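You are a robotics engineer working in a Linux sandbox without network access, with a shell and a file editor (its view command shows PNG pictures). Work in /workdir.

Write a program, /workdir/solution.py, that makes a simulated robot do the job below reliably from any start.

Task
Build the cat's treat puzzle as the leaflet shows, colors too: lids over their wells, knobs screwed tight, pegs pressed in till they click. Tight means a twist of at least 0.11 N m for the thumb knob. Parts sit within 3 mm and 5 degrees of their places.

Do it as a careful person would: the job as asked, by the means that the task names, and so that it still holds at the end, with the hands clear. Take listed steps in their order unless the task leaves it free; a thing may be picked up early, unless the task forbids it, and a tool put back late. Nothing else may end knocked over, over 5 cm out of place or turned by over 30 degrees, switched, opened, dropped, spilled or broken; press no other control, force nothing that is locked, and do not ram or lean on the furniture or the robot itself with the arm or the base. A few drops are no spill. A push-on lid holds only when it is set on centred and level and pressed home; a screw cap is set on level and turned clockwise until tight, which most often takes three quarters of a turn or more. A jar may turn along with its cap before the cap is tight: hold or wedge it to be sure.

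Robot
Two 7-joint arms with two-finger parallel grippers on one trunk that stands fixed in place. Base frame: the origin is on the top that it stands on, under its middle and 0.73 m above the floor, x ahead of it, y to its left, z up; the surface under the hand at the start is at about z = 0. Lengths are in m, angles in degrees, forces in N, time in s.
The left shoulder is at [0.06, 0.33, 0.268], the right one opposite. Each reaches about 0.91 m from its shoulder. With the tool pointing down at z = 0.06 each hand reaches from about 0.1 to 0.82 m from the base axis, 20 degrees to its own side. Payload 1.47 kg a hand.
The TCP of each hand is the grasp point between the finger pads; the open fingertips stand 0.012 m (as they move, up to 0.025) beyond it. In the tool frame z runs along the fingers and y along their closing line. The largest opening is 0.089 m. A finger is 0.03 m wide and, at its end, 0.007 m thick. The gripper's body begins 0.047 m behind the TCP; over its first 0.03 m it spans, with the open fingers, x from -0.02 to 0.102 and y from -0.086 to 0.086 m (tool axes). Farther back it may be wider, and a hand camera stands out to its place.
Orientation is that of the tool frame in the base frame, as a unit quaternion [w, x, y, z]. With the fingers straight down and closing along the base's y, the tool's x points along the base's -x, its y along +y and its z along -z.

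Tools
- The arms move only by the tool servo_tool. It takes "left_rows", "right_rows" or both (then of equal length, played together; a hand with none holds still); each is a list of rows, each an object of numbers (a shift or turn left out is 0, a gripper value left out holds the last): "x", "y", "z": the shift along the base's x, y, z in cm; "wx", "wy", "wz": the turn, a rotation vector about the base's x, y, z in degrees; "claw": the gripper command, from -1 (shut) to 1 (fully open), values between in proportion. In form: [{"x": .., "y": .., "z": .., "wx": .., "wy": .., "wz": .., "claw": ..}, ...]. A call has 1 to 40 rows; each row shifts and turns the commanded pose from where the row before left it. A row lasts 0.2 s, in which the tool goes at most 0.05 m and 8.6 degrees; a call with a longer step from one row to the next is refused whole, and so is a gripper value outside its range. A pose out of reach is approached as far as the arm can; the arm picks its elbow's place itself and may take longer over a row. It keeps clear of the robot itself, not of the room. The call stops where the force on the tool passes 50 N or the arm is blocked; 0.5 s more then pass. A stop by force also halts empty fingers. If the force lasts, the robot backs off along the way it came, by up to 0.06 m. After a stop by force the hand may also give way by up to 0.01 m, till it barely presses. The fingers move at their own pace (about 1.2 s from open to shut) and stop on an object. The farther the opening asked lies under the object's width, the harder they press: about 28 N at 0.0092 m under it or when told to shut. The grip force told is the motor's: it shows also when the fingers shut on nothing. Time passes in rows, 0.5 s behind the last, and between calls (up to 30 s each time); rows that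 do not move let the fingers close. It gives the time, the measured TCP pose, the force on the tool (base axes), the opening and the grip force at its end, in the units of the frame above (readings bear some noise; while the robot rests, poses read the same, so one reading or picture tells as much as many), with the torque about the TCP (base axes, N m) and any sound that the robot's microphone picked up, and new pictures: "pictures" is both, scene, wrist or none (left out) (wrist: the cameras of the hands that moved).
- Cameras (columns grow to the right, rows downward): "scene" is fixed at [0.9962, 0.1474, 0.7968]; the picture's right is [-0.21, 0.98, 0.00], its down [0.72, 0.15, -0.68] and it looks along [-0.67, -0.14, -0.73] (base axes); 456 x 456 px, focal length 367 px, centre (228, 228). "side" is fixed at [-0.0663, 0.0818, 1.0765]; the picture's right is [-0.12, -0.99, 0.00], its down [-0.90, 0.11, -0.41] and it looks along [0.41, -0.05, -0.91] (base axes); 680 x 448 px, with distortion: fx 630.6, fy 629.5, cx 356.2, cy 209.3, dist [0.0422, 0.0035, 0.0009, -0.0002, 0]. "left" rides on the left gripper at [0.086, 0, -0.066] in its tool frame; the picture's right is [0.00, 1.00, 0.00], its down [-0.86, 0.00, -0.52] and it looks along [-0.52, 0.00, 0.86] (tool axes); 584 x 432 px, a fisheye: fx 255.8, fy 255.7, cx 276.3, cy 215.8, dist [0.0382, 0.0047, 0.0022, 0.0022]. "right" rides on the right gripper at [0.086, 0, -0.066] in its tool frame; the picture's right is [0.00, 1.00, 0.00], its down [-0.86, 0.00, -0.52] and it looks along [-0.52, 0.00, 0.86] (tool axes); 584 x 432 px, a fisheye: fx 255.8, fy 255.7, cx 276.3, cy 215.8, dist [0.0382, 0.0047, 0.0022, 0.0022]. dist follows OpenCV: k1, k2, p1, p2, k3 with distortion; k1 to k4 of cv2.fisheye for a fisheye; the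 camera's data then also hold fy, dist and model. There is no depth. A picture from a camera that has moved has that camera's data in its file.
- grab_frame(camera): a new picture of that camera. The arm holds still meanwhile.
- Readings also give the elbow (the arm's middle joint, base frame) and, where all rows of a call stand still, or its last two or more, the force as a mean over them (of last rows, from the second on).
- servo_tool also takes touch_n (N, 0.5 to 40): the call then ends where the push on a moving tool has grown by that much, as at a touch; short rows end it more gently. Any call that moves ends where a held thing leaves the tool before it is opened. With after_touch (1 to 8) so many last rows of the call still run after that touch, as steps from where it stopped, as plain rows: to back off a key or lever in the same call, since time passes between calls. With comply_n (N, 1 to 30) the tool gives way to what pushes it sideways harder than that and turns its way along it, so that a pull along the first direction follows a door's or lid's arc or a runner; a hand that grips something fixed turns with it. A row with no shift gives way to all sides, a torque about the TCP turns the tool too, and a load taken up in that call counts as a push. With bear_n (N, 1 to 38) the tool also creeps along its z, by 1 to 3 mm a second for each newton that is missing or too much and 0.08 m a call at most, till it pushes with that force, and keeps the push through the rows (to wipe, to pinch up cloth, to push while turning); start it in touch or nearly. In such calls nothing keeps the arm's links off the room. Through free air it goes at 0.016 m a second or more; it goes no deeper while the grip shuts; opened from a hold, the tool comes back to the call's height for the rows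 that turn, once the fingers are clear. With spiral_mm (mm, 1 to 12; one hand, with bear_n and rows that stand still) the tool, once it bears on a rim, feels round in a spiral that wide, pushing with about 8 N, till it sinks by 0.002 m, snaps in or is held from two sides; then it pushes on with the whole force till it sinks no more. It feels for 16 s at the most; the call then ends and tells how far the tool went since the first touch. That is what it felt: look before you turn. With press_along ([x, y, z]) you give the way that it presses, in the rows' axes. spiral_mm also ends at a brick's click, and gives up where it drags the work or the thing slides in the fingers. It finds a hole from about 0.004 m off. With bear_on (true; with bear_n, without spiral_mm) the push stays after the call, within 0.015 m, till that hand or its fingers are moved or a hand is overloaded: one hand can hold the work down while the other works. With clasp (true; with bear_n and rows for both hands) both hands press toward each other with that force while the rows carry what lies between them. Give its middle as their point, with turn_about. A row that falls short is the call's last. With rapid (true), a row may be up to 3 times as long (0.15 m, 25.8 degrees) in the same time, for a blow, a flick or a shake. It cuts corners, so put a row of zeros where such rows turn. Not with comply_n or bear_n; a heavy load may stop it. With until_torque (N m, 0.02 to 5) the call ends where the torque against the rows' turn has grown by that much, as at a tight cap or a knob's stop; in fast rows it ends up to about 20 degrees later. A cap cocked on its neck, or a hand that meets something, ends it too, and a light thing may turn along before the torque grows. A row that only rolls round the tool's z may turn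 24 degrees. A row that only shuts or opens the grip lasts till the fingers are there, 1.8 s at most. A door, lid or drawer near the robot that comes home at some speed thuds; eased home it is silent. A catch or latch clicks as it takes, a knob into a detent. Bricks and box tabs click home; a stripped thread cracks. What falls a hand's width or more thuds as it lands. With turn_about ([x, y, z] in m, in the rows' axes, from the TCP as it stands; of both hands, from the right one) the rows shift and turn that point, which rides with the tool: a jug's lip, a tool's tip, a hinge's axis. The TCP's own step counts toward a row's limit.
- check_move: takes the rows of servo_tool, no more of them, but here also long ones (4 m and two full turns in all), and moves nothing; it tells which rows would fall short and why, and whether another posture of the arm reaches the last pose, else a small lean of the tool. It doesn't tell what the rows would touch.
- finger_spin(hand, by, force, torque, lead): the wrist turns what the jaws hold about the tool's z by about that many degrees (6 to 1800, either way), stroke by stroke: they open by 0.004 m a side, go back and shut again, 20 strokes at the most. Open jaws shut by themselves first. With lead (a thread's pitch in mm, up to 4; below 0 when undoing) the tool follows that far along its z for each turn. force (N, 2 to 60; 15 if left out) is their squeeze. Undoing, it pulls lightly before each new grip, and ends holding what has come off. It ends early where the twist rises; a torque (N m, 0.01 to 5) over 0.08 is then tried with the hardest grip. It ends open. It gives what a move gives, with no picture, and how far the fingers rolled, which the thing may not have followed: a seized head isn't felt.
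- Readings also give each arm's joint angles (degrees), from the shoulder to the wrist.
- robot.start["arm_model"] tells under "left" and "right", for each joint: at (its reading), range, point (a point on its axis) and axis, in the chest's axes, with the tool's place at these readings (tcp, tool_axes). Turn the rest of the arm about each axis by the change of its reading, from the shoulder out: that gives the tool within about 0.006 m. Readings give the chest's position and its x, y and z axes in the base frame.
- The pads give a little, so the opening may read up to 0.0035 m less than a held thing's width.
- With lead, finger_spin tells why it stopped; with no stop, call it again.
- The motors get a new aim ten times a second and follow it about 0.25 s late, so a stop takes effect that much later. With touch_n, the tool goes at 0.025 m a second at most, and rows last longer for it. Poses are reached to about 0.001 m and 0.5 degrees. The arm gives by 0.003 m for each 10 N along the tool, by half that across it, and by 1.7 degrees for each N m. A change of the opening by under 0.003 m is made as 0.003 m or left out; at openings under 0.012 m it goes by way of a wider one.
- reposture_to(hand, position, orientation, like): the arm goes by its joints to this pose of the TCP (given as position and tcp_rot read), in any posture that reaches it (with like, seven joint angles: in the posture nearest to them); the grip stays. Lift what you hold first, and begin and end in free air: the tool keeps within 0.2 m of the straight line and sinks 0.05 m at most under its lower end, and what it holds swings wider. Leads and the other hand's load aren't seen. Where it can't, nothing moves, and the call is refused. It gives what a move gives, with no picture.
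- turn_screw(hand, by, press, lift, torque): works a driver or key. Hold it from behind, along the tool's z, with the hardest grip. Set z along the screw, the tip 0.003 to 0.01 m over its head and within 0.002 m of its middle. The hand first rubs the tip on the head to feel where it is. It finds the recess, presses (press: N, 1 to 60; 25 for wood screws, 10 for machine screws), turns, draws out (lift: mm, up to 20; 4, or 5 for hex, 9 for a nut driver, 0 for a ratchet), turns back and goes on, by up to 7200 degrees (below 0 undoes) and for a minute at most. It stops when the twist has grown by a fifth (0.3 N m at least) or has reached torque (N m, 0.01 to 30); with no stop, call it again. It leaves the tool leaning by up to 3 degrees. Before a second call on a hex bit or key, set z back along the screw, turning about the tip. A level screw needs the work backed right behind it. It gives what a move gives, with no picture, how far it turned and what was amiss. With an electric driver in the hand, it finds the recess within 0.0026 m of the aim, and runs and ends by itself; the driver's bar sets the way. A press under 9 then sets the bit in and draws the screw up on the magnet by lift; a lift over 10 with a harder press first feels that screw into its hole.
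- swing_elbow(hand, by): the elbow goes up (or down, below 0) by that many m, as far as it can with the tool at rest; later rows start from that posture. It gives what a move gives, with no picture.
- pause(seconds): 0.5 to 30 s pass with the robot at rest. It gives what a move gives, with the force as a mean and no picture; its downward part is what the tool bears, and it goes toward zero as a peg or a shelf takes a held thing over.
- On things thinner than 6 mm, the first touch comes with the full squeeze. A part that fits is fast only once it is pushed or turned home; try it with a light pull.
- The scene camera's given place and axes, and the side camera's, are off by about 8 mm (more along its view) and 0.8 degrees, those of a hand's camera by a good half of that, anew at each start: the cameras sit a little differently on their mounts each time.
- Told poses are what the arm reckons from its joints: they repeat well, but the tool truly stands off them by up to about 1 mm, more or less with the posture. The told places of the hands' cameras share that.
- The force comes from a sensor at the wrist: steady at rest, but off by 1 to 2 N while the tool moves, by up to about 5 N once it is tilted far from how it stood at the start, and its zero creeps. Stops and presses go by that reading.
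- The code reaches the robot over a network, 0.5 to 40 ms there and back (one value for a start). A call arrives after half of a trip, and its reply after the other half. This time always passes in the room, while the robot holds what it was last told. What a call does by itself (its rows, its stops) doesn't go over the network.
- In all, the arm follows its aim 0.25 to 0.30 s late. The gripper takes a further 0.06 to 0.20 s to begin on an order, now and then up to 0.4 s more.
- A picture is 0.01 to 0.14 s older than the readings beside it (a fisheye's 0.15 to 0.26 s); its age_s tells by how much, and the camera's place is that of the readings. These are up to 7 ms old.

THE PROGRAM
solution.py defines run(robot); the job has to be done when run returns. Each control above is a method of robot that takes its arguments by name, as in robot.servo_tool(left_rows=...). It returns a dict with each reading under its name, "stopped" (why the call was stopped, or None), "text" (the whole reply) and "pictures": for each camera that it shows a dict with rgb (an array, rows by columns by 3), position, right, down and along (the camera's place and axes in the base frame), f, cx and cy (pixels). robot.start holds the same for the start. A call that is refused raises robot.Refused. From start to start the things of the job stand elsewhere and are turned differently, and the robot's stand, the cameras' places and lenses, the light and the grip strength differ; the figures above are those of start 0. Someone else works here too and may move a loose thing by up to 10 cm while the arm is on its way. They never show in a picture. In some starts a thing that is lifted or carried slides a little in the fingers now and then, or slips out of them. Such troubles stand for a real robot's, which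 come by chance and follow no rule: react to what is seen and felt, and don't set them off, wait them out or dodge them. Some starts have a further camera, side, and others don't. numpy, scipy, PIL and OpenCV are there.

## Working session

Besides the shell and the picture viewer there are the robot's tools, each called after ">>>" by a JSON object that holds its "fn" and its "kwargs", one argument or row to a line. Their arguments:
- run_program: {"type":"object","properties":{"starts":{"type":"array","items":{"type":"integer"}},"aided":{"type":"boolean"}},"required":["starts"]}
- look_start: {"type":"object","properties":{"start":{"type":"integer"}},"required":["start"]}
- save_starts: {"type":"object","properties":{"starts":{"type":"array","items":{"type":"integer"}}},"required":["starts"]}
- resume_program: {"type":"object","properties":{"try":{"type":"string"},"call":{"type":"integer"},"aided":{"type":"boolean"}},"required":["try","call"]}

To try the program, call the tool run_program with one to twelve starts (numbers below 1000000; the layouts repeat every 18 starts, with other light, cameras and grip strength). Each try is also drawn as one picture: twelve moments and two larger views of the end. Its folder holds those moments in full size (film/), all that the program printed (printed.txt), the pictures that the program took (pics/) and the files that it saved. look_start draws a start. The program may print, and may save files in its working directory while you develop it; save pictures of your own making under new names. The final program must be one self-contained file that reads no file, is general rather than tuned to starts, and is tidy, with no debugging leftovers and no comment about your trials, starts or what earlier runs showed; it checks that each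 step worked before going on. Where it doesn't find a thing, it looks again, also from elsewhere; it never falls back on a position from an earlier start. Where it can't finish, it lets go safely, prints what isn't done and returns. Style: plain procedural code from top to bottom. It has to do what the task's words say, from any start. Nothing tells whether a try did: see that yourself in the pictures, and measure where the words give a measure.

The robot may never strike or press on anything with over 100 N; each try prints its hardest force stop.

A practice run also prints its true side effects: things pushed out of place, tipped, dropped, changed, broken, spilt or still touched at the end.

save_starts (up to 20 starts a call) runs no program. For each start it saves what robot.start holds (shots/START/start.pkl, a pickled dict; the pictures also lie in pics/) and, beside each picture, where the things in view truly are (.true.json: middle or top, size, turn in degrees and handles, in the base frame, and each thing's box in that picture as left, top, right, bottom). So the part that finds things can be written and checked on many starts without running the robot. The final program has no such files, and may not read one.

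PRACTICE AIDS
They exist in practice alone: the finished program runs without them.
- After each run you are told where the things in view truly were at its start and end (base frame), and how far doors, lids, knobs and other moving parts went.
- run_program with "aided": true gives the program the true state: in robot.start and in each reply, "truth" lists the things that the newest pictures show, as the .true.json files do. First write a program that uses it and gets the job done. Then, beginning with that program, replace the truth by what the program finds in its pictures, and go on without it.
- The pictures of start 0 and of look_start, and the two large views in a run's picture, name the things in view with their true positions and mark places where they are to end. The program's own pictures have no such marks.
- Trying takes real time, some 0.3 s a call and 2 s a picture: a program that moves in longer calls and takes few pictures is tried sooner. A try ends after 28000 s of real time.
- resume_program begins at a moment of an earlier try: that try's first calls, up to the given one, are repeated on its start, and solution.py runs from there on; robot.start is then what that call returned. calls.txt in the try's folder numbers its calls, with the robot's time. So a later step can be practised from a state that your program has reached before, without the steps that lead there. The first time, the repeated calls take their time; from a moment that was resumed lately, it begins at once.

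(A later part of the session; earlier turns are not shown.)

```bash
cd /workdir/w; cat src/30_scene.py src/40_parts.py
```

```text
# ---------------------------------------------------------------- keeping clear of things

def solid(pose, centre, half, is_round=False):
    """A box, or a cylinder about z, with its middle at a point of the given frame."""
    return (placed(pose, np.array(centre, float)), pose[1]), np.array(half, float), is_round


def distance_to(body, points):
    (position, rotation), half, is_round = body
    local = (points - position) @ rotation
    if is_round:
        over = np.c_[np.hypot(local[:, 0], local[:, 1]) - half[0], np.abs(local[:, 2]) - half[2]]
    else:
        over = np.abs(local) - half
    return np.linalg.norm(np.maximum(over, 0), axis=1) + np.minimum(over.max(1), 0)


def ground():
    """What parts may lie on: the table, the mat and the base."""
    return [solid(state["board"], (0, 0, -MAT_THICKNESS - 0.1), (3, 3, 0.1)),
            solid(state["board"], (0, 0, -0.05), (*MAT_HALF, 0.05)),
            solid(state["base"], (0, 0, -0.05), (*BASE[0], 0.05))]


def fixtures():
    """The racks, the leaflet, the gear beside the board, the camera pole and the arms' own columns."""
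    board, room = state["board"], (np.zeros(3), np.eye(3))
    leaflet = chained(board, (LEAFLET_FOOT, turn(0, LEAFLET_LEAN, 0)))
    bodies = [solid(board, RACK_TOP - [0, 0, 0.02], (*RACK[0], 0.02)),
              solid(board, STAND_TOP - [0, 0, 0.02], (*STAND_HALF, 0.02)),
              solid(leaflet, (0.05, 0, 0.153), (0.05, 0.213, 0.155)),
              solid(board, (0.35, 0, 0.07), (0.05, 0.212, 0.09)),
              solid(board, (-0.17, 0.70, 0), (0.17, 0.25, 0.08)),
              solid(board, (0.10, 0.85, 0), (0.15, 0.30, 0.25)),
              solid(board, (-0.08, -0.62, 0), (0.11, 0.14, 0.05)),
              solid(room, (0, 0, 0.4), (0.06, 0.06, 0.4), True)]
    bodies += [solid(state["base"], (*xy, 0), (0.005, 0.005, STUD_HEIGHT), True) for xy in STUDS]
    for hand in HANDS:
        x, y, z = state["shoulder"][hand]
        bodies += [solid(room, (x, y, 0), (0.065, 0.065, 0.02), True), solid(room, (x, y, 0), (0.048, 0.048, z), True),
                   solid(room, (x, y, z), (0.08, 0.08, 0.08), True)]
    return bodies


def solids_of(part):
    return [solid(part["pose"], *body) for body in KINDS[part["kind"]]["solids"]]


def obstacles(*ignored):
    """The fixtures and all parts that are not in a hand, but for the ignored ones."""
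    skipped = [*ignored, *state["held"].values()]
    return fixtures() + [body for part in state["parts"] if not any(part is other for other in skipped)
                         for body in solids_of(part)]


def hand_solids(tool, opening):
    return [solid(tool, (low + high) / 2, np.abs(high - low) / 2) for low, high in hand_boxes(opening)]


def surroundings(hand, *ignored):
    """All that a hand has to keep clear of; till the parts are found, also wherever they might be."""
    other = OTHER[hand]
    bodies = ground() + obstacles(*ignored) + hand_solids(tool_pose(other), opening_of(other))
    if other in state["held"]:
        bodies += solids_of(state["held"][other])
    if not state["surveyed"]:
        bodies.append(solid(state["board"], (0, 0, 0), (1, 1, TALLEST_LOOSE)))
    return bodies


@functools.lru_cache(maxsize=64)
def hand_points(opening):
    boxes = hand_boxes(opening)
    return np.vstack([box_points(low, high, 0.006 if k < 4 else 0.014 if k < 14 else 0.03)
                      for k, (low, high) in enumerate(boxes)])


def clearance(points, bodies, enough=0.05):
    """The least distance between the points and the bodies, up to what is enough."""
    low, high = points.min(0) - enough, points.max(0) + enough
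    least = enough
    for body in bodies:
        extent = np.abs(body[0][1]) @ body[1]
        if (body[0][0] + extent > low).all() and (body[0][0] - extent < high).all():
            least = min(least, distance_to(body, points).min())
    return least


def moving_points(hand, opening=None):
    """The hand, as it is or opened this far, and what it holds, in the tool frame."""
    points = hand_points(opening_of(hand))
    if opening is not None:
        points = np.vstack([points, hand_points(opening)])
    part = state["held"].get(hand)
    if part is not None:
        points = np.vstack([points, placed(part["grip"], KINDS[part["kind"]]["outline"])])
    return points


def along(poses, step=0.02, swing=10.0):
    """Closely spaced poses on the straight lines through the given ones."""
    for start, end in zip(poses, poses[1:]):
        shift, rotation = end[0] - start[0], turn_between(start[1], end[1])
        count = 1 + int(max(np.linalg.norm(shift) / step, np.linalg.norm(rotation) / swing))
        for share in np.arange(1, count + 1) / count:
            yield start[0] + share * shift, turn(share * rotation) @ start[1]


def plumbed(pose):
    return pose[0], turn_onto(pose[1][:, 2], -UP) @ pose[1]


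def route(hand, goal, opening):
    """The lowest clear way to the goal, up, over and down, if need be with the hand plumb: its room and its poses."""
    start, joints = tool_pose(hand), reading(hand, "joint angles")
    points, bodies = moving_points(hand, opening), surroundings(hand)
    lowest = min(start[0][2], goal[0][2])
    best = (-np.inf, None)
    for plumb in (False, True):
        for height in np.arange(lowest, max(0.36, lowest + 0.01), 0.015):
            first, last = (shifted(pose, UP * max(0.0, height - pose[0][2])) for pose in (start, goal))
            if best[0] > 0.005 and min(posture_room(hand, first), posture_room(hand, last)) < 0:
                break
            over = ([first, plumbed(first), *winding(hand, plumbed(first), plumbed(last), joints), last] if plumb
                    else [first, *winding(hand, first, last, joints)])
            room = ROUTE_ROOM
            for pose in itertools.chain([first, last], along(over)):
                room = min(room, clearance(placed(pose, points), bodies, ROUTE_ROOM))
                if room <= best[0] + 0.001 * np.sign(best[0]):
                    break
            else:
                best = (room, over + [goal])
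            if best[0] > ROUTE_ROOM - 0.001:
                break
        if best[0] > 0.005:
            break
    return best


def go(hand, goal, opening=None):
    """Follows the route to the goal, by touch if it is tight; tells why it stopped early, or None."""
    room, poses = route(hand, goal, opening)
    if room < clearance(placed(tool_pose(hand), moving_points(hand)), surroundings(hand), 0.0) - 0.003:
        return "no clear way"
    step, swing = (0.025, 7.0) if hand in state["held"] else (0.04, 8.0)
    care = {} if room > 0.002 else {"touch_n": 2 * TOUCH}
    return move(hand, *poses, step=step, swing=swing, opening=opening, **care)


def travel(hand, goal, opening=None):
    """Takes the hand to the goal, if need be from a fresh posture; tells whether it got there."""
    if not go(hand, goal, opening) and not near(hand, goal):
        park(hand)
        go(hand, goal, opening)
    return near(hand, goal)


def posture_room(hand, pose):
    """How far the tightest joint stays from its end at this pose, in the usual posture."""
    joints = easy_joints(hand, pose)
    return -90.0 if joints is None else joint_room(hand, joints)


def effort(hand, pose):
    """How far the arm's joints have to turn to get to the pose."""
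    joints = easy_joints(hand, pose)
    return np.inf if joints is None else float(np.abs(joints - reading(hand, "joint angles")).max())


def park(hand):
    """Takes the hand out of the other's way, to its own end of the board, with the arm in its usual posture."""
    goal = (state["shoulder"][hand] * [1, 1, 0] + [0.34, 0.10 * SIDE[hand], 0.30], pointing(180))
    if not near(hand, goal, 0.02, 10):
        go(hand, goal)
    if effort(hand, goal) > 70 and tool_pose(hand)[0][2] > 0.2:
        x, y, z, w = Rotation.from_matrix(goal[1]).as_quat()
        with contextlib.suppress(state["robot"].Refused):
            command("reposture_to", hand=hand, position=goal[0].tolist(), orientation=[w, x, y, z],
                    like=easy_joints(hand, goal).tolist())


def hidden_from(position, target, bodies):
    sight = np.linspace(position, target + unit(position - target) * 0.015, 40)
    return clearance(sight, bodies, 0.01) < 0.003


def viewpoints(hand, target, distance, ignored=(), pitches=(-20, 0, 15), apart_from=None):
    """Clear poses from which the hand's camera sees the target, the handiest first."""
    points, bodies, screens = moving_points(hand), surroundings(hand), obstacles(*ignored)
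    options = []
    for yaw, pitch in itertools.product(range(0, 360, 30), pitches):
        pose = looking_at(target, distance, yaw, pitch)
        camera = placed(pose, CAMERA_IN_TOOL)
        if clearance(placed(pose, points), bodies, 0.02) >= 0.02 and posture_room(hand, pose) > 8:
            cost = effort(hand, pose) + 300 * hidden_from(camera, np.asarray(target), screens)
            if apart_from is not None:
                parallax = angle_between(camera - target, placed(apart_from, CAMERA_IN_TOOL) - target)
                cost += 0.5 * turn_apart(pose, apart_from) + 12 * max(0.0, 35 - parallax)
            options.append((cost, pose))
    return [pose for _, pose in sorted(options, key=lambda option: option[0])]


# ---------------------------------------------------------------- finding the base and the board

def find_base(views):
    """Sets the base's rough pose from the picture that shows it best; tells whether one does."""
    heights = [MAT_THICKNESS + BASE_THICKNESS]
    matches = [match_plate(view, BASE, (0.4, 0.0), 0.3, np.arange(0, 360, 4), heights) for view in views]
    pose, score = max(matches, key=lambda match: match[1])
    state["base"] = pose
    state["board"] = shifted(pose, -UP * BASE_THICKNESS)
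    return score > 0.4


def calibrate(hand):
    """Looks at the base from several sides to find where the hand's camera really sits.

    Gives the base's pose as this arm reckons it and the pictures, or None.
    """
    sightings = []
    tours = [(0, -22, 0.26), (50, 18, 0.27), (100, -25, 0.22), (170, -12, 0.25), (110, 20, 0.28), (60, -10, 0.22),
             (20, 5, 0.28), (140, -15, 0.28)]
    for yaw, pitch, distance in tours:
        yaw = SIDE[hand] * yaw + heading(state["base"][1][:, 0])
        pose = looking_at(state["base"][0], distance, yaw, pitch)
        if posture_room(hand, pose) > 5 and travel(hand, pose):
            view = shoot(hand)
            sighting = sight_base(view)
            if sighting is not None:
                sightings.append((view, sighting[1]))
        if len(sightings) >= 5:
            pose, error = fit_mount(hand, sightings)
            if error < 0.3:
                return pose, [mounted(view, state["mount"][hand]) for view, _ in sightings]
    return None


def find_board(hand):
    """Sets the board's pose from its peg rack; tells whether the rack was seen."""
    guess = placed(state["board"], RACK_TOP)
    yaw = heading(state["base"][1][:, 0])
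    for distance in (0.26, 0.34):
        for pose in viewpoints(hand, guess, distance, pitches=(-20,))[:3]:
            if not travel(hand, pose):
                continue
            view = shoot(hand)
            rack, score = match_plate(view, RACK, guess, 0.12, yaw + np.arange(-30, 31, 2), [guess[2]])
            rack, (edges,) = fit_rims([view], rack, rims_of(RACK), [open_pixels(view)], (4, 3, 2),
                                      np.array([0, 0, 3e3, 1e5, 1e5, 0]))
            if score > 0.4 and len(edges[0]) > 100:
                state["board"] = chained((rack[0] * [1, 1, 0] + guess * UP, rack[1]), (-RACK_TOP, np.eye(3)))
                return True
    return False


def begin(robot):
    start = robot.start
    state.clear()
    state.update({"robot": robot, "reading": start, "parts": [], "held": {}, "surveyed": False,
                  "lost at": None, "heard": "", "failed grasps": [],
                  "faults": (robot.Refused, ValueError, cv2.error),
                  "balance": {hand: (0.0, 0.0, 130.0) for hand in HANDS},
                  "mount": {hand: np.zeros(6) for hand in HANDS},
                  "chest": (np.array(start["chest position"]), np.array(start["chest axes"]).T)})
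    state["shoulder"] = {hand: arm_at(hand, np.zeros(7))[1][0] for hand in HANDS}


# ---------------------------------------------------------------- seeing the parts

def mat_pixels(view):
    """Pixels that show the mat, but for the few on parts that lie there."""
    grid = box_points((*(0.015 - MAT_HALF), 0.001), (*(MAT_HALF - 0.015), 0.001), 0.01)
    points = placed(state["board"], grid)
    points = points[np.linalg.norm(points - view["pose"][0], axis=1) < 0.4]
    pixels = pixels_of(view, points[in_sight(view, points, ground()[2:] + fixtures()[:3])])
    return pixels[sampled(open_pixels(view), pixels) > 0.9]


def tints_of(view):
    """For each colour, how surely each pixel shows it (0 to 255). The blue mat sets the white balance."""
    if "tints" not in view:
        smooth = cv2.GaussianBlur(view["rgb"].astype(np.float32), (0, 0), 0.8) + 3
        r, b, light = np.log(smooth[..., 0] / smooth[..., 1]), np.log(smooth[..., 2] / smooth[..., 1]), smooth.mean(2)
        mat = mat_pixels(view)
        if len(mat) > 300:
            state["balance"][view["hand"]] = (np.median(sampled(r, mat)) + 0.2, np.median(sampled(b, mat)) - 0.165,
                                              np.percentile(sampled(light, mat), 75))
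        red_cast, blue_cast, level = state["balance"][view["hand"]]
        r, b, light = r - red_cast, b - blue_cast, light / level
        rules = {"teal": (np.interp(light, (0.8, 1.4), (-0.45, -0.13)) - r, 0.04 - 0.2 * r - abs(b), 0.16 - abs(b)),
                 "green": (-0.14 - r, -0.23 - b),
                 "orange": (r - 0.40, -0.30 - b, r + 0.32 * b - 0.2, light - 0.3),
                 "red": (r - 0.42, b + 0.22, 0.42 - b),
                 "yellow": (-0.33 - r - b, r + 0.16, 0.02 - 0.32 * b - r, -0.28 - b),
                 "blue": (b - 0.25, -0.04 - r, b + 0.6 * r - 0.11),
                 "purple": (b - 0.2, r - 0.02, b - 0.7 * r),
                 "white": (0.1 - abs(r), 0.1 - abs(b), (light - 0.42) / 3),
                 "brown": (r - 0.1, 0.02 - b, 0.56 - r, 1.5 * (r + 0.6 * b - 0.07), (0.95 - light) / 3),
                 "wood": (r - 0.04, -0.1 - b, 0.38 - r, b + 0.65)}
        view["tints"] = {name: np.clip(128 + 2040 * np.minimum.reduce(rule), 0, 255).astype(np.uint8)
                         for name, rule in rules.items()}
        view["glare"] = np.clip(10 * (smooth.max(2) - 235), 0, 204).astype(np.uint8)
        view["soft"] = cv2.GaussianBlur(view["rgb"].astype(np.float32), (0, 0), 0.6)
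    return view["tints"]


def crosses(body, origin, points):
    """Whether the line of sight from the origin to each point passes through the body."""
    (position, rotation), half, is_round = body
    half = half - 0.0008
    start, ray = (origin - position) @ rotation, (points - origin) @ rotation + 1e-12
    first, second = (-half - start) / ray, (half - start) / ray
    enter, leave = np.minimum(first, second).max(1), np.maximum(first, second).min(1)
    if is_round:
        square = (ray[:, :2] ** 2).sum(1)
        middle = -(ray[:, :2] @ start[:2]) / square
        spread = np.sqrt(np.maximum(middle ** 2 - (start[:2] @ start[:2] - half[0] ** 2) / square, 0))
        enter, leave = np.maximum(enter, middle - spread), np.minimum(leave, middle + spread)
    return np.maximum(enter, 0) < np.minimum(leave, 1)


def screens_for(view, part):
    """What can stand between the camera and the part, which may be another guess at a known one."""
    origin, middle = view["pose"][0], middle_of(part)
    unsure = [other for other in state["parts"]
              if other.get("doubted") or other["kind"] == part["kind"] and apart(other, part) < 0.017]
    bodies = ground()[1:] + obstacles(*unsure)
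    for hand, (tool, opening) in view["hands"].items():
        boxes = hand_solids(tool, opening + 0.002)[:11 if hand == view["hand"] else None]
        bodies += [(pose, half + 0.001, False) for pose, half, _ in boxes]
    sight = np.linspace(origin, middle, 16)
    return [body for body in bodies if distance_to(body, sight).min() < 0.07]


def in_sight(view, points, screens):
    pixels = pixels_of(view, points)
    seen = (np.linalg.norm(pixels - [view["cx"], view["cy"]], axis=1) < 1.1 * view["f"])
    seen &= ((pixels > 3) & (pixels < np.array(view["rgb"].shape[1::-1]) - 4)).all(1)
    for body in screens:
        seen &= ~crosses(body, view["pose"][0], points)
    return seen


def contour_of(view, part, screens):
    """The part's visible outlines and hole rims, as (colour, is a hole, points, outward normals)."""
    kind, pose = KINDS[part["kind"]], part["pose"]
    loops = [(colour, False, points) for colour, points in kind["pieces"]]
    above = (view["pose"][0] - middle_of(part)) @ pose[1][:, 2]
    loops += [(None, True, ring(radius) + centre) for centre, radius in kind["holes"]
              if above * np.sign(centre[2] - kind["middle"][2]) > 0.03]
    screens = screens + solids_of(part)
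    contour = []
    for colour, is_hole, points in loops:
        pixels = pixels_of(view, placed(pose, points))
        hull = cv2.convexHull(pixels.astype(np.float32), returnPoints=False)[:, 0]
        hull = np.r_[hull, hull[0]]
        length = np.r_[0, np.cumsum(np.linalg.norm(np.diff(pixels[hull], axis=0), axis=1))]
        stops = np.linspace(0, length[-1], int(np.clip(length[-1] / 3, 10, 90)), endpoint=False)
        here, ahead = (np.stack([np.interp(stops + s, length, points[hull, k]) for k in range(3)], -1)
                       for s in (0.1, 0.3))
        normals = unit(pixels_of(view, placed(pose, ahead)) - pixels_of(view, placed(pose, here)))[:, ::-1] * [1, -1]
        seen = in_sight(view, placed(pose, here), screens)
        contour.append((colour or part["colour"], is_hole, here[seen], normals[seen] * (-1 if is_hole else 1)))
    return [loop for loop in contour if len(loop[2])]


def edge_profiles(view, part, screens, offsets):
    """The contour's points, pixels and normals, and along each normal the slope and its trust as the part's edge."""
    tints, wider, found = tints_of(view), np.arange(offsets[0] - 2.5, offsets[-1] + 2.6, 0.5), []
    for colour, is_hole, points, normals in contour_of(view, part, screens):
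        pixels = pixels_of(view, placed(part["pose"], points))
        lines = pixels[:, None] + wider[:, None] * normals[:, None]
        shades = sampled(view["soft"], lines)
        tint = np.maximum(sampled(tints[colour], lines), sampled(view["glare"], lines) * (colour in GLOSSY)) / 255
        change = (shades[:, 2:] - shades[:, :-2])[:, 4:-4]
        slope = np.maximum(-change.sum(2), 0) / 1.7 if is_hole else np.linalg.norm(change, axis=2)
        contrast = np.tanh(slope / (3 + 0.1 * shades[:, 5:-5].mean(2)))
        inside, outside = np.maximum(tint[:, :-10], tint[:, 2:-8]), np.minimum(tint[:, 8:-2], tint[:, 10:])
        trust = contrast * (0.25 + 0.75 * inside) * (1 if is_hole else 1 - 0.6 * outside)
        found.append((points, pixels, normals, slope, trust))
    return [np.concatenate(column) for column in zip(*found)]


def common_shift(normals, trust, offsets):
    """How far along each normal the edge lies for that shift of the whole contour which suits most."""
    steps = np.arange(offsets[1], offsets[-1])
    shifts = np.stack(np.meshgrid(steps, steps), -1).reshape(-1, 2)
    shifts = shifts[np.linalg.norm(shifts, axis=1) <= offsets[-2]]
    broad = cv2.GaussianBlur(trust.astype(np.float32), (13, 1), 2.0)
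    columns = np.round(2 * (shifts @ normals.T - offsets[0])).astype(int)
    support = broad[np.arange(len(normals)), columns].sum(1) * (1 - 0.1 * (shifts ** 2).sum(1) / offsets[-1] ** 2)
    return normals @ shifts[support.argmax()]


def contour_edges(view, part, screens, reach):
    """For each contour point the best edge along its normal: (points, edge pixels, normals, trust)."""
    offsets = np.arange(-reach - 0.5, reach + 0.6, 0.5)
    profiles = edge_profiles(view, part, screens, offsets)
    if not profiles:
        return np.zeros((0, 3)), np.zeros((0, 2)), np.zeros((0, 2)), np.zeros(0)
    points, pixels, normals, slope, trust = profiles
    trust = trust * (slope >= np.roll(slope, 1, 1)) * (slope >= np.roll(slope, -1, 1))
    trust[:, [0, -1]] = 0
    expected = common_shift(normals, trust, offsets)[:, None] if reach > 3 else 0
    best = (trust * np.exp(-0.5 * ((offsets - expected) / 3) ** 2))[:, 1:-1].argmax(1) + 1
    rows = np.arange(len(best))
    before, peak, after = (slope[rows, best + k] for k in (-1, 0, 1))
    fine = np.clip(0.5 * (before - after) / np.minimum(before - 2 * peak + after, -1e-9), -1, 1)
    return points, pixels + (offsets[best] + 0.5 * fine)[:, None] * normals, normals, trust[rows, best]


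def middle_of(part):
    return placed(part["pose"], KINDS[part["kind"]]["middle"])


def apart(first, second):
    return np.linalg.norm(middle_of(first) - middle_of(second))


def fitted(part, views, reaches=(8, 5, 3, 2), slack=(0.02, 0.02, 0.02, 30, 30, 30), axes=(UPRIGHT, UPRIGHT)):
    """The part moved till its contour lies on the pictures' edges, with the share that does as its score.

    slack tells how far its middle may be off and it may be turned, along the first and about the second axes.
    The evidence, unlike the score, grows with each detail that is expected and found.
    """
    middle = KINDS[part["kind"]]["middle"]
    start = (middle_of(part), part["pose"][1])
    stiffness = 1.5 / np.r_[slack[:3], np.radians(slack[3:])]
    screens = [screens_for(view, part) for view in views]

    def pose_for(change):
        return chained(nudged(start, np.r_[axes[0] @ change[:3], axes[1] @ change[3:]]), (-middle, np.eye(3)))

    def misses(change):
        return np.concatenate([rim_errors(view, pose_for(change), found[:3]) for view, found in zip(views, edges)])

    change = np.zeros(6)
    for reach in reaches:
        edges = [contour_edges(view, dict(part, pose=pose_for(change)), bodies, reach)
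                 for view, bodies in zip(views, screens)]
        trust = np.concatenate([found[3] for found in edges])
        for _ in range(4):
            errors = misses(change)
            slopes = np.stack([(misses(change + step) - errors) / 1e-5 for step in 1e-5 * np.eye(6)], 1)
            weights = trust ** 2 / (1 + (errors / (0.25 * reach)) ** 2)
            change = change - np.linalg.solve(slopes.T @ (weights[:, None] * slopes) + np.diag(stiffness ** 2),
                                              slopes.T @ (weights * errors) + stiffness ** 2 * change)
    agree = trust * np.exp(-0.5 * misses(change) ** 2)
    scores = [share.sum() / (len(share) + 10) for share in np.split(agree, np.cumsum([len(e[3]) for e in edges])[:-1])]
    return dict(part, pose=pose_for(change), score=float(agree.sum() / (len(agree) + 10)), scores=scores,
                evidence=float((agree - LEAST_SCORE).sum()))


def turned(part, rotation):
    """The part turned about the middle of its coloured body, in its own axes."""
    heart = KINDS[part["kind"]]["heart"]
    return dict(part, pose=chained(part["pose"], (heart - rotation @ heart, rotation)))


def score_of(fit):
    return fit["score"]


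def best_fit(part, views):
    """The best fit of the part and of those turns of it that look alike; a poor one may be of a part that leans."""
    turns = [UPRIGHT] + KINDS[part["kind"]]["alike"]
    if abs(part["pose"][1][2, 2]) < 0.7:
        turns += [rotation @ ON_HEAD for rotation in turns]
    fits = [fitted(turned(part, rotation), views, slack=(0.02, 0.02, 0.004, 10, 10, 30)) for rotation in turns]
    best = max(fits, key=lambda fit: fit["evidence"] + 2 * (fit is fits[0]))
    while len(views) > 1 and best["score"] < GOOD_SCORE:
        tilts = [np.zeros(3), *25 * np.eye(3), *-25 * np.eye(3)]
        leaning = max((fitted(turned(best, turn(tilt)), views) for tilt in tilts), key=score_of)
        if leaning["score"] < best["score"] + 0.04:
            break
        best = leaning
    return best


def levelled(kind, rotation):
    """The nearest rotation at which such a part stands or lies level."""
    axis = rotation[:, 2]
    if abs(axis[2]) < 0.7 and KINDS[kind]["solids"][0][2]:
        return turn_onto(axis, axis * [1, 1, 0]) @ rotation
    axis = rotation[:, np.abs(rotation[2]).argmax()]
    return turn_onto(axis, axis * UP) @ rotation


def resting(kind, rotation, spot):
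    """The pose of a part that is turned so and rests with its middle over a spot on the floor."""
    shape = KINDS[kind]
    return spot - rotation @ shape["middle"] * [1, 1, 0] - UP * (shape["outline"] @ rotation.T)[:, 2].min(), rotation


def fitted_across(part, view, axes, slack=(0.003, 0.003, 0.3, 0.3, 0.3)):
    """The part fitted to one picture, which tells its place across the line of sight but not its distance.

    The line of sight lies near the plane of the first and third of the axes. slack tells how far the part
    may be off across it, in and out of that plane, and turned about each axis.
    """
    sight = unit(middle_of(part) - view["pose"][0])
    across = unit(np.cross(axes[:, 1], sight))
    return fitted(part, [view], (8, 4, 3, 2), (*slack[:2], 0.00005, *slack[2:]),
                  (np.array([across, np.cross(sight, across), sight]).T, axes))


def share_seen(view, part):
    points = placed(part["pose"], KINDS[part["kind"]]["outline"])
    return in_sight(view, points, screens_for(view, part)).mean()
```

```bash
cd /workdir/w; cat src/20_cam.py src/45_find.py; cat dev_log.py
```

```text
# ---------------------------------------------------------------- cameras

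def as_view(hand, picture):
    """A hand camera's picture, with the hands' poses and openings and the camera's pose that follows from them."""
    view = dict(picture, hand=hand, hands={name: (tool_pose(name), opening_of(name)) for name in HANDS})
    return mounted(view, state["mount"][hand])


def mounted(view, mount):
    """The view with its camera off its nominal place by a shift and a turn in the camera's own axes."""
    nominal = chained(view["hands"][view["hand"]][0], (CAMERA_IN_TOOL, CAMERA_TURN))
    return dict(view, pose=chained(nominal, nudged((np.zeros(3), np.eye(3)), mount)))


def shoot(hand):
    command("pause", seconds=0.6)
    return as_view(hand, command("grab_frame", camera=hand)["pictures"][hand])


def fisheye_gain(view, angle):
    return np.polyval(np.r_[view["dist"][::-1], 1.0], angle ** 2)


def pixels_of(view, points):
    local = (np.asarray(points) - view["pose"][0]) @ view["pose"][1]
    radius = np.hypot(local[..., 0], local[..., 1]) + 1e-12
    angle = np.arctan2(radius, local[..., 2])
    scale = (angle * fisheye_gain(view, angle) / radius)[..., None]
    return local[..., :2] * scale * [view["f"], view["fy"]] + [view["cx"], view["cy"]]


def rays_of(view, pixels):
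    flat = (np.asarray(pixels, float) - [view["cx"], view["cy"]]) / [view["f"], view["fy"]]
    radius = np.linalg.norm(flat, axis=-1, keepdims=True) + 1e-12
    angle = radius
    for _ in range(6):
        angle = radius / fisheye_gain(view, angle)
    return np.concatenate([flat / radius * np.sin(angle), np.cos(angle)], -1) @ view["pose"][1].T


def points_at_height(view, pixels, z):
    rays = rays_of(view, pixels)
    return view["pose"][0] + rays * ((z - view["pose"][0][2]) / np.minimum(rays[..., 2:], -1e-3))


def paint_hull(mask, view, points, value=1):
    """Fills the outline of those points that lie before the camera."""
    points = points[unit(points - view["pose"][0]) @ view["pose"][1][:, 2] > 0.1]
    if len(points) > 2:
        cv2.fillConvexPoly(mask, cv2.convexHull(np.round(pixels_of(view, points)).astype(np.int32)), value)


def open_pixels(view, margin=3, parts=()):
    """The pixels inside the lens circle that neither the camera's own hand nor the given parts hide."""
    height, width = view["rgb"].shape[:2]
    rows, columns = np.mgrid[:height, :width]
    hidden = (np.hypot(columns - view["cx"], rows - view["cy"]) > 1.1 * view["f"]).astype(np.uint8)
    tool, opening = view["hands"][view["hand"]]
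    for low, high in hand_boxes(opening)[:11]:
        paint_hull(hidden, view, placed(tool, box_points(low, high, 0.02)))
    for part in parts:
        for _, points in KINDS[part["kind"]]["pieces"]:
            paint_hull(hidden, view, placed(part["pose"], points))
    hidden[[0, -1]] = 1
    hidden[:, [0, -1]] = 1
    return cv2.dilate(hidden, np.ones((2 * margin + 1,) * 2, np.uint8)) == 0


def sampled(image, pixels):
    """The image at these pixels, interpolated; 0 outside."""
    if not pixels.size:
        return np.zeros(pixels.shape[:-1] + image.shape[2:], np.float32)
    grid = pixels.astype(np.float32).reshape(len(pixels), -1, 2)
    values = cv2.remap(np.asarray(image, np.float32), grid, None, cv2.INTER_LINEAR)
    return values.reshape(pixels.shape[:-1] + image.shape[2:])


def edges_near(image, pixels, normals, reach):
    """Where the image rises most steeply along each normal, how steeply, and whether within reach."""
    offsets = np.arange(-reach - 0.5, reach + 0.51, 0.5)
    profile = sampled(image, pixels[:, None] + offsets[:, None] * normals[:, None])
    slope = profile[:, 2:] - profile[:, :-2]
    best = slope.argmax(1)
    inner = np.clip(best, 1, slope.shape[1] - 2)
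    before, peak, after = (slope[np.arange(len(best)), inner + k] for k in (-1, 0, 1))
    fine = np.clip(0.5 * (before - after) / np.minimum(before - 2 * peak + after, -1e-9), -1, 1)
    return pixels + (offsets[inner + 1] + 0.5 * fine)[:, None] * normals, peak, best == inner


def looking_at(target, distance, yaw, pitch):
    """The tool's pose that puts the target in the middle of its camera's picture."""
    rotation = pointing(yaw, pitch)
    return np.asarray(target) - rotation @ (CAMERA_IN_TOOL + distance * CAMERA_AXIS), rotation


# ---------------------------------------------------------------- wooden plates with holes: the base and the rack

def rim_of(centre, half, shape):
    """Points on the rim of an opening, and the directions from there onto the wood."""
    if shape == "round":
        outward = ring(1.0, count=24)
        return outward * half + [*centre, 0], outward
    half = np.r_[np.ones(2) * half, 0]
    sides = ring(1.0, count=4).round()
    along = np.linspace(-0.7, 0.7, 6) if half[1] < 0.05 else np.linspace(-0.9, 0.9, 30)
    points = [(side + s * np.cross(UP, side)) * half + [*centre, 0] for side in sides for s in along]
    return np.array(points), np.repeat(sides, len(along), 0)


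def rims_of(plate):
    rims = [rim_of(*opening) for opening in plate[1]]
    points, outward = rim_of((0, 0), plate[0], "square")
    rims.append((points, -outward))
    return np.vstack([rim[0] for rim in rims]), np.vstack([rim[1] for rim in rims])


def wood_at(plate, xy):
    """1 where a point in the plane of the plate's top lies on its wood, else 0."""
    wood = (np.abs(xy) < plate[0]).all(-1)
    for centre, half, shape in plate[1]:
        wood &= np.linalg.norm(xy - centre, ord=2 if shape == "round" else np.inf, axis=-1) > half
    return wood.astype(np.float32)


def detail_of(image, weight, blur=6):
    """The image less its local mean, where it has weight."""
    mean = cv2.GaussianBlur(image * weight, (0, 0), blur) / (cv2.GaussianBlur(weight, (0, 0), blur) + 1e-3)
    return (image - mean) * weight


def match_plate(view, plate, centre, span, yaws, heights):
    """The pose at which the plate's pattern of holes best matches the picture, and how well."""
    cell = 0.002
    redness = np.log(view["rgb"][..., 0] + 12.0)
    usable = open_pixels(view, margin=10)
    reach = np.arange(-96, 97) * cell
    local = np.stack(np.meshgrid(reach, reach, indexing="ij"), -1)
    patterns = []
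    for yaw in yaws:
        xy = local @ turn(0, 0, yaw)[:2, :2]
        patterns.append(detail_of(wood_at(plate, xy), (np.abs(xy) < plate[0] + 0.008).all(-1).astype(np.float32)))
    wide = np.arange(-96 - int(span / cell), 97 + int(span / cell)) * cell
    best = (None, -1.0)
    for z in heights:
        grid = np.stack(np.meshgrid(centre[0] + wide, centre[1] + wide, [z], indexing="ij"), -1)[:, :, 0]
        pixels = pixels_of(view, grid)
        detail = np.tanh(3 * detail_of(sampled(redness, pixels), sampled(usable, pixels)))
        for yaw, pattern in zip(yaws, patterns):
            scores = cv2.matchTemplate(detail, pattern, cv2.TM_CCORR) / (pattern ** 2).sum()
            i, j = np.unravel_index(scores.argmax(), scores.shape)
            if scores[i, j] > best[1]:
                best = ((grid[i + 96, j + 96], turn(0, 0, yaw)), float(scores[i, j]))
    return best


def rim_edges(view, pose, rims, reach, usable):
    """The rim points that show as an edge in the picture: (points, their pixels, the edges' normals)."""
    points, outward = rims
    pixels = pixels_of(view, placed(pose, points))
    along = unit(pixels_of(view, placed(pose, points + 1e-4 * np.cross(outward, UP))) - pixels)
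    normals = along[:, ::-1] * [1, -1]
    normals *= np.sign(((pixels_of(view, placed(pose, points + 1e-4 * outward)) - pixels) * normals).sum(1))[:, None]
    red = cv2.GaussianBlur(view["rgb"][..., 0].astype(np.float32), (0, 0), 0.7)
    found, slope, within = edges_near(red, pixels, normals, reach)
    keep = within & (slope > 1 + 0.05 * sampled(red, found + 2 * normals)) & (sampled(usable, pixels) > 0.99)
    return points[keep], found[keep], normals[keep]


def rim_errors(view, pose, edges):
    points, found, normals = edges
    return ((pixels_of(view, placed(pose, points)) - found) * normals).sum(1)


def fit_rims(views, pose, rims, usable, reaches, stiffness):
    """Moves the pose till the rims lie on the pictures' edges; gives it and, for each picture, the edges that agree."""
    def errors(change):
        misses = [rim_errors(view, nudged(pose, change), found) for view, found in zip(views, edges)]
        return np.concatenate(misses + [change * stiffness])

    change = np.zeros(6)
    for reach in reaches:
        edges = [rim_edges(view, nudged(pose, change), rims, reach, mask) for view, mask in zip(views, usable)]
        change = least_squares(errors, change, loss="cauchy", f_scale=max(0.3, reach / 6), x_scale=1e-3, max_nfev=25).x
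    pose = nudged(pose, change)
    return pose, [tuple(column[np.abs(rim_errors(view, pose, found)) < 0.7] for column in found)
                  for view, found in zip(views, edges)]


def fit_mount(hand, sightings):
    """Solves for the camera's place on its hand, and for the base's pose as this arm reckons it."""
    def errors(values):
        pose = nudged(state["base"], values[6:])
        misses = [rim_errors(mounted(view, values[:6]), pose, edges) for view, edges in sightings]
        return np.concatenate(misses + [values[:6] * 20, values[9:11] * 1000])

    fit = least_squares(errors, np.zeros(12), loss="soft_l1", f_scale=0.3, x_scale=1e-3)
    state["mount"][hand] = fit.x[:6]
    return nudged(state["base"], fit.x[6:]), float(np.median(np.abs(fit.fun)))


def sight_base(view):
    """The base's rims in a picture from a camera that may not be calibrated yet, or None."""
    (position, rotation), yaw = state["base"], heading(state["base"][1][:, 0])
    pose, score = match_plate(view, BASE, position, 0.03, yaw + np.arange(-3, 3.1, 1.5),
                             position[2] + np.arange(-0.012, 0.0121, 0.004))
    pose, (edges,) = fit_rims([view], pose, rims_of(BASE), [open_pixels(view, margin=14)], (6, 4, 3, 2), 10)
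    return (pose, edges) if len(edges[0]) > 150 else None


# ---------------------------------------------------------------- finding the parts

def floor_under(point):
    """The height of the table, the mat or the base under the point."""
    tops = [(body[0][0][2] + body[1][2], body) for body in ground()]
    return max(top for top, body in tops if distance_to(body, np.array([[*point[:2], top - 0.001]]))[0] < 0)


def leans_at(point):
    """The tilts that a part may have here: none, or outward over an edge of the mat nearby."""
    local = placed(inverse(state["board"]), point)[:2]
    leans = [np.eye(3)]
    for k in np.flatnonzero(np.abs(np.abs(local) - MAT_HALF) < 0.03):
        leans.append(turn(15 * np.sign(local[k]) * np.cross(UP, state["board"][1][:, k])))
    return leans


def paint_body(mask, view, part, value=1):
    for _, points in KINDS[part["kind"]]["body"]:
        paint_hull(mask, view, placed(part["pose"], points), value)


def overlap(view, part, mask, usable):
    """How well the part's coloured body covers a mask, where the picture is usable."""
    drawn = np.zeros(mask.shape, np.uint8)
    paint_body(drawn, view, part)
    x, y, width, height = cv2.boundingRect(drawn)
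    window = np.s_[max(y - 5, 0):y + height + 5, max(x - 5, 0):x + width + 5]
    drawn, mask = (drawn[window] > 0) & usable[window], mask[window] > 0
    return (drawn & mask).sum() / ((drawn | mask).sum() + 20)


def guesses_at(view, pixel, kind, colour, rest, yaws):
    """The ways in which such a part could rest with the middle of its coloured body at this pixel."""
    shape = KINDS[kind]
    height = (rest @ shape["heart"])[2] - (shape["outline"] @ rest.T)[:, 2].min()
    spot = points_at_height(view, pixel, state["board"][0][2] + height)
    for k, lean in enumerate(leans_at(spot)):
        floor = state["board"][0][2] - 0.002 if k else floor_under(spot)
        for yaw in yaws:
            rotation = lean @ turn(0, 0, yaw) @ rest
            position = points_at_height(view, pixel, floor + height) - rotation @ shape["heart"]
            yield {"kind": kind, "colour": colour, "pose": (position, rotation)}


def varied(guesses, count):
    """The first few guesses whose orientations differ clearly."""
    chosen = []
    for guess in guesses:
        if len(chosen) < count and all(turn_apart(guess["pose"], other["pose"]) > 14 for other in chosen):
            chosen.append(guess)
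    return chosen


def in_work_area(point):
    x, y, _ = placed(inverse(state["board"]), point)
    return -MAT_HALF[0] - 0.09 < x < MAT_HALF[0] + 0.19 and -MAT_HALF[1] - 0.2 < y < MAT_HALF[1] + 0.09


def merit(part):
    return part["score"] + 0.3 * part["cover"]


def candidates_in(view, kind, colour, fallen):
    """Unknown parts of this kind and colour that the picture shows; fallen ones may lie in any way."""
    shape, usable = KINDS[kind], open_pixels(view)
    mask = (np.any([tints_of(view)[tint or colour] > 128 for tint, _ in shape["body"]], 0) & usable).astype(np.uint8)
    mask = cv2.morphologyEx(cv2.morphologyEx(mask, cv2.MORPH_OPEN, np.ones((2, 2))), cv2.MORPH_CLOSE, np.ones((3, 3)))
    for part in state["parts"]:
        if not part.get("doubted"):
            paint_body(mask, view, part, 0)
    mask = cv2.morphologyEx(mask, cv2.MORPH_OPEN, np.ones((3, 3)))
    _, labels, stats, centres = cv2.connectedComponentsWithStats(mask)
    standing = fixtures()[2:4] + fixtures()[7:]
    found = []
    for k in 1 + np.argsort(-stats[1:, cv2.CC_STAT_AREA])[:25]:
        spot = points_at_height(view, centres[k], state["board"][0][2] + shape["height"] / 3)
        distance = np.linalg.norm(spot - view["pose"][0])
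        size = stats[k, cv2.CC_STAT_AREA] * (distance / view["f"]) ** 2 / shape["area"]
        if not (0.15 < size < 4 and distance < 0.5 and in_work_area(spot) and in_sight(view, spot[None], standing)[0]):
            continue
        blob = np.argwhere(labels == k)[:, ::-1].astype(float)
        spread = np.linalg.svd(blob - centres[k], full_matrices=False)
        lengthwise = spread[2][0] * spread[1][0] / np.sqrt(len(blob))
        seeds = [centres[k]] + ([centres[k] + lengthwise, centres[k] - lengthwise] if size > 1.3 else [])
        fits = []
        for rest in shape["rests"][:None if fallen else 1]:
            guesses = [guess for seed in seeds for guess in guesses_at(view, seed, kind, colour, *rest)]
            for guess in guesses:
                guess["cover"] = overlap(view, guess, mask, usable)
            guesses = sorted((guess for guess in guesses if guess["cover"] > 0.2), key=lambda guess: -guess["cover"])
            fits += [fitted(guess, [view], (8, 4, 2), (0.02, 0.02, 0.002, 4, 4, 30))
                     for guess in varied(guesses, 12 if kind == "drum" else 6)]
        for fit in fits:
            fit["cover"] = overlap(view, fit, mask, usable)
        found += sorted(fits, key=merit)[-1:]
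    return [part for part in found if part["cover"] > 0.3 and part["score"] > 0.2]


def loose_parts(kind, colour):
    return [part for part in state["parts"] if (part["kind"], part["colour"]) == (kind, colour) and "seat" not in part]


def forget(part):
    state["parts"] = [other for other in state["parts"] if other is not part]


def missing(kind, colour):
    sure = [part for part in state["parts"] if (part["kind"], part["colour"]) == (kind, colour)
            and not part.get("doubted")]
    return KINDS[kind]["colours"].count(colour) - len(sure)


def convincing(fit):
    return fit["score"] > LEAST_SCORE and min(sorted(fit["scores"])[-2:]) > 0.7 * LEAST_SCORE


def take_stock(views, fallen=False):
    """Looks for all missing parts in the pictures, and enters those that fit in two of them or more."""
    for kind, colour in dict.fromkeys((kind, colour) for kind in KINDS for colour in KINDS[kind]["colours"]):
        if missing(kind, colour) <= 0:
            continue
        doubted = [part for part in loose_parts(kind, colour) if part.get("doubted")]
        guesses = sorted((part for view in views for part in candidates_in(view, kind, colour, fallen)),
                         key=merit, reverse=True)
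        seen, fits = [], []
        for part in [dict(part, cover=0.3) for part in doubted] + guesses:
            if len(seen) < 8 and sum(apart(part, other) < 0.015 for other in seen) < 2 + len(doubted):
                seen.append(part)
                showing = sorted((view for view in views if share_seen(view, part) > 0.5),
                                 key=lambda view: np.linalg.norm(view["pose"][0] - middle_of(part)))
                fits += [best_fit(part, showing[:3])] if len(showing) > 1 else []
        for fit in sorted(fits, key=merit, reverse=True):
            taken = any(distance_to(body, middle_of(fit)[None])[0] < 0.002
                        for part in state["parts"] if not part.get("doubted") for body in solids_of(part))
            if missing(kind, colour) > 0 and convincing(fit) and not taken:
                doubted.sort(key=lambda part: apart(part, fit))
                if doubted:
                    forget(doubted.pop(0))
                state["parts"].append({key: fit[key] for key in ("kind", "colour", "pose", "score")})


def doubt(part):
    """Marks a part that is not where it was seen last."""
    part["doubted"] = True
    state["lost at"] = middle_of(part)


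def notice(view, but):
    """Checks the other loose parts near the camera against a new picture, and doubts those that have gone."""
    for part in state["parts"]:
        if "seat" in part or part is but or part.get("doubted") or part["score"] < GOOD_SCORE:
            continue
        if np.linalg.norm(middle_of(part) - view["pose"][0]) < 0.3 and share_seen(view, part) > 0.7:
            if fitted(part, [view], (4, 2), (0.002, 0.002, 0.001, 3, 3, 5))["score"] < 0.6 * LEAST_SCORE:
                doubt(part)


def look_at(hand, target, distance, **options):
    """A picture of the target from a handy viewpoint, or None."""
    for farther, pitches in ((0.0, options.pop("pitches", (-20, 0, 15))), (0.06, (-35, -10, 25)), (0.14, (-35, 0, 25))):
        for pose in viewpoints(hand, target, distance + farther, pitches=pitches, **options)[:3]:
            if travel(hand, pose):
                return shoot(hand)
    return None


def tour(hand):
    """Pictures of the hand's end of the board."""
    spots = [(-0.12, 0.22), (-0.06, 0.40), (0.13, 0.38), (0.10, 0.20)]
    views = [look_at(hand, placed(state["board"], (x, SIDE[hand] * y, 0)), 0.27, pitches=(-25,)) for x, y in spots]
    return [view for view in views if view is not None]


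def survey():
    """Calibrates both cameras and finds the board and the parts; tells whether that worked."""
    views = []
    for hand in HANDS:
        park(OTHER[hand])
        calibration = calibrate(hand)
        if calibration is None:
            return False
        state["base"], pictures = calibration
        state["board"] = shifted(state["base"], -UP * BASE_THICKNESS)
        if hand == "right" and not find_board(hand):
            return False
        views += pictures[::2] + tour(hand)
    take_stock(views)
    state["surveyed"] = True
    return True



# ---- development logging
import pickle,time,traceback,os,re
def tilt_of(a): return angle_between(a,UP)
np.set_printoptions(precision=4,suppress=True,linewidth=200)
LOG=open('log.txt','w');DEPTH=[0];NCALL=[0];VIEWS=[];TRUTH=[None]
def L(*a):
    LOG.write(f"{NCALL[0]:4d} {state['reading']['time']:6.1f} "+'  '*DEPTH[0]+' '.join(str(x) for x in a)+'\n');LOG.flush()
def brief(x):
    if isinstance(x,dict):
        if 'rgb' in x: return f"view{x.get('n')}"
        if 'use' in x: return f"<{x['use']} w{x['width']} c{x['cost']:.2f} room{x.get('room',0)*1000:.1f} op{x.get('opening',0):.3f}>"
        if 'engage' in x: return f"<step {x['kind']} {x['colour']} {x['seat'][0]}>"
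        if 'kind' in x: return f"<{x['colour']} {x['kind']} {middle_of(x)} tilt{tilt_of(x['pose'][1][:,2]):.1f} yaw{heading(x['pose'][1][:,0]):.1f}>"
    if isinstance(x,tuple) and len(x)==2 and getattr(x[1],'shape',0)==(3,3): return f"[{x[0]} tilt{180-tilt_of(x[1][:,2]):.1f} yaw{heading(-x[1][:,0]):.1f}]"
    if isinstance(x,(list,tuple)): return '('+','.join(brief(y) for y in x)+')'
    return str(x)
def logged(name,after=None):
    f=globals()[name]
    def g(*a,**k):
        t=time.process_time();L('>',name,brief(a));DEPTH[0]+=1
        try: r=f(*a,**k)
        finally: DEPTH[0]-=1
        L('<',name,brief(r),f'cpu{time.process_time()-t:.1f}',after(*a) if after else '');return r
    globals()[name]=g
def brieflog(name,after):
    f=globals()[name]
    def g(*a,**k):
        r=f(*a,**k);s=after(r,*a,**k)
        if s: L(name,s)
        return r
    globals()[name]=g
_command=command
def command(name,**a):
    r=_command(name,**a);NCALL[0]+=1
    h=a.get('hand') or ('left' if 'left_rows' in a else 'right')
    extra=[l for l in r['text'].split('\n') if not l.startswith(('left_','right_','time','chest','truth','stops so far')) and 'joints allow' not in l]
    if 'truth' in r: TRUTH[0]=r['truth']
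    o={k:v for k,v in a.items() if 'rows' not in k}
    if name not in('grab_frame','pause','check_move') and (o or r['stopped'] or len(extra)>0):
        L('*',name,h,o,tool_pose(h)[0],'F',reading(h,'contact_force'),'w',opening_of(h),' / '.join(extra)[:420].replace('the force on the tool changed by as much as was asked; the commanded pose now lies on the row\'s line, as far along as the tool got','TOUCH'))
    return r
_shoot=shoot
def shoot(hand):
    v=_shoot(hand);v['n']=len(VIEWS);VIEWS.append(0)
    d={k:x for k,x in v.items() if k!='rgb'};d['truth']=TRUTH[0];d['call']=NCALL[0];d['rgb']=cv2.imencode('.png',v['rgb'])[1]
    pickle.dump((d,{k:x for k,x in state.items() if k not in('robot','reading','faults')}),open(f"view{v['n']}.pkl",'wb'));L('shoot',hand,v['n']);return v
def gripinfo(h,*a):
    p=state['held'].get(h)
    if p is None: return ''
    return f"grip {p['grip'][0]*1000} axis {p['grip'][1][:,2]} x {p['grip'][1][:,0]}"
for n in('build','pick','hand_over','put_down','set_in','line_up','lower_in','search','read_leaflet','survey','screw_tight','press_home','sits_right','find_base_again','lift'): logged(n)
brieflog('route',lambda r,h,g,o:f'TIGHT {h} {r[0]*1000:.1f} top {r[1][0][0][2]:.2f}' if r[0]<0.006 else '')
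brieflog('doubt',lambda r,p:'DOUBT '+brief(p))
logged('close_on',gripinfo)
brieflog('measure_grip',lambda r,h,v:f"{r} {gripinfo(h)}")
brieflog('measure_base',lambda r,v:f"{r} {state['base'][0]} {turn_between(np.eye(3),state['base'][1]).round(2)}")
brieflog('best_grasp',lambda r,h,p,*a,**k:f"{h} {brief(p)} {brief(r)} "+(brief(chained(p['pose'],r['pose'])) if r else ''))
brieflog('confirmed',lambda r,p,v:f"{r} {brief(p)}")
brieflog('travel',lambda r,h,g,*a:'' if r else f"SHORT {h} {brief(g)} {brief(tool_pose(h))} {reading(h,'joint angles')}")
brieflog('height_over',lambda r,h,g:f'{r*1000:.1f}')
logged('push')
_play=play
def play(h,rows,**o):
    r=_play(h,rows,**o)
    if sys._getframe(1).f_code.co_name=='push': L('p',tool_pose(h)[0],reading(h,'contact_force'))
    return r
_fitted=fitted
def fitted(part,views,*a,**k):
    r=_fitted(part,views,*a,**k);c=sys._getframe(1).f_code.co_name
    if c in('fitted_across','sits_right','confirmed') or c=='best_fit' and sys._getframe(2).f_code.co_name in('confirmed','sits_right'):
        L('fit',c,np.round(r['scores'],2),round(r['evidence']),'moved',((middle_of(r)-middle_of(part))*1000).round(1),turn_between(part['pose'][1],r['pose'][1]).round(1))
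    return r
import sys
_fit_rims=fit_rims
def fit_rims(views,pose,rims,usable,*a):
    r=_fit_rims(views,pose,rims,usable,*a)
    L('rims',[len(e[0]) for e in r[1]],'of',[int((sampled(m,pixels_of(v,placed(r[0],rims[0])))>.99).sum()) for v,m in zip(views,usable)]);return r
_forget=forget
def forget(p): L('FORGET',brief(p));_forget(p)
_take_stock=take_stock
def take_stock(views,fallen=False):
    before=list(state['parts']);_take_stock(views,fallen)
    for p in state['parts']:
        if not any(p is q for q in before): L('FOUND',brief(p),round(p['score'],2))
        if p.get('doubted'): L('DOUBTED',brief(p))
class _Sup:
    def __init__(s,*e): s.e=e
    def __enter__(s): pass
    def __exit__(s,t,v,tb):
        if t and issubclass(t,s.e): L('SUPPRESSED',''.join(traceback.format_exception(t,v,tb))[-700:]);return True
import types
contextlib=types.SimpleNamespace(suppress=_Sup)
NAMES={'treat cup':'cup','swivel lid':'lid','forked post':'post','tipping drum':'drum','tall peg':'tall peg','short peg':'short peg','thumb knob':'knob'}
HIGH={'lid':.040,'knob':.057,'cup':.039,'short peg':.047,'tall peg':.056,'post':.070,'drum':.096}
STEPS=[]
_steps_for=steps_for
def verdict():
    T=command('grab_frame',camera='scene').get('truth')
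    if not T: return
    base=state['base'];bad=[]
    for s in STEPS:
        c=[t for t in T if NAMES.get(t['name'])==s['kind']]
        if not c: bad.append(s['kind']+' unseen');continue
        want=placed(chained(base,s['seat']),KINDS[s['kind']]['middle']);want[2]=HIGH[s['kind']]
        t=min(c,key=lambda t:np.linalg.norm(want-t['centre']));e=(t['centre']-want)*1000
        dy=wrapped(t['yaw']-heading(base[1][:,0])-90,180) if s['kind'] in('lid','post','drum') else 0
        if np.abs(e[:2]).max()>2.5 or abs(e[2])>1.3 or t['tilt']>3.5 or abs(dy)>3.5: bad.append(f"{s['kind']} {e.round(1)} tilt{t['tilt']} dy{dy:.0f}")
    L('VERDICT','OK' if not bad and all(s['done'] for s in STEPS) else 'BAD',bad,[s['kind'] for s in STEPS if not s['done']])
START=int((re.findall(r'start(\d+)',os.getcwd()) or [0])[-1])
MODE=START//100 if 900<=START<1500 else 0
ONLY={10:('lid','knob'),11:('cup',),12:('post','drum'),13:('short peg','tall peg'),14:('lid','knob','cup')}.get(MODE)
RNG=np.random.default_rng(START);DROPPED=[]
def steps_for(*a):
    STEPS[:]=[s for s in _steps_for(*a) if ONLY is None or s['kind'] in ONLY];L('PLAN',a)
    if MODE==14: upset()
    return list(STEPS)
_go=go
def go(hand,goal,opening=None):
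    p=state['held'].get(hand)
    key=(CURRENT[0],sys._getframe(2).f_code.co_name)
    if MODE and MODE!=14 and p is not None and key[1]!='put_down' and DROPPED.count(key)<1 and (MODE!=9 or not any(k[0]==key[0] for k in DROPPED)):
        DROPPED.append(key)
        if RNG.random()<((0.3 if 'peg' in p['kind'] else 0.6) if MODE==9 else 0.7 if 'peg' in p['kind'] or key[1]=='hand_over' else 1):
            rows=rows_through([tool_pose(hand),*route(hand,goal,opening)[1]],0.025,7.0);k=RNG.integers(len(rows))
            rows[k]['claw']=claw_for(p['width']+0.008);play(hand,rows[:k+3]);L('FORCED DROP',brief(follow(hand)));set_opening(hand,0);return 'dropped'
    r=_go(hand,goal,opening)
    if r=='no clear way': L('NO WAY',hand,brief(goal))
    return r
CURRENT=[None]
_build=build
def build(step): CURRENT[0]=id(step);return _build(step)
_grasps_of=grasps_of
def lay(part):
    s=KINDS[part['kind']]
    return [grasp_at(r,tip,s['width'],'tip',0,way) for way in ring(1.0,count=24) for r,tip in slanting_grasps(s,way)]
def stand_on_head(part):
    s=KINDS[part['kind']];d=unit(-part['pose'][1][2]*[1,1,0])
    return [grasp_at(ON_HEAD@r,ON_HEAD@tip+s['height']*UP,s['width'],'tip',0,UP) for r,tip in slanting_grasps(s,ON_HEAD@d)]
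def force(part,step,gen):
    global grasps_of
    grasps_of=gen;c=choice_for(part,step);g=None
    if c: park(OTHER[c[1]]);g=pick(c[1],part,step,c[2])
    grasps_of=_grasps_of
    if g: put_down(c[1],step);L('LAID',brief(part))
    return g
def upset():
    S={s['kind']:s for s in STEPS}
    for kind in('knob','cup'):
        n=0
        for p in [p for p in state['parts'] if p['kind']==kind]:
            if n<2 and force(p,S[kind],lay):
                if n==0: force(p,S[kind],stand_on_head)
                n+=1;state['lost at']=middle_of(p);forget(p);search()
_run=run
def run(robot):
    try: _run(robot);verdict()
    except Exception: L(traceback.format_exc());print(traceback.format_exc())
    L('CWD',os.getcwd(),'maxrss',__import__('resource').getrusage(0).ru_maxrss//1024)
```

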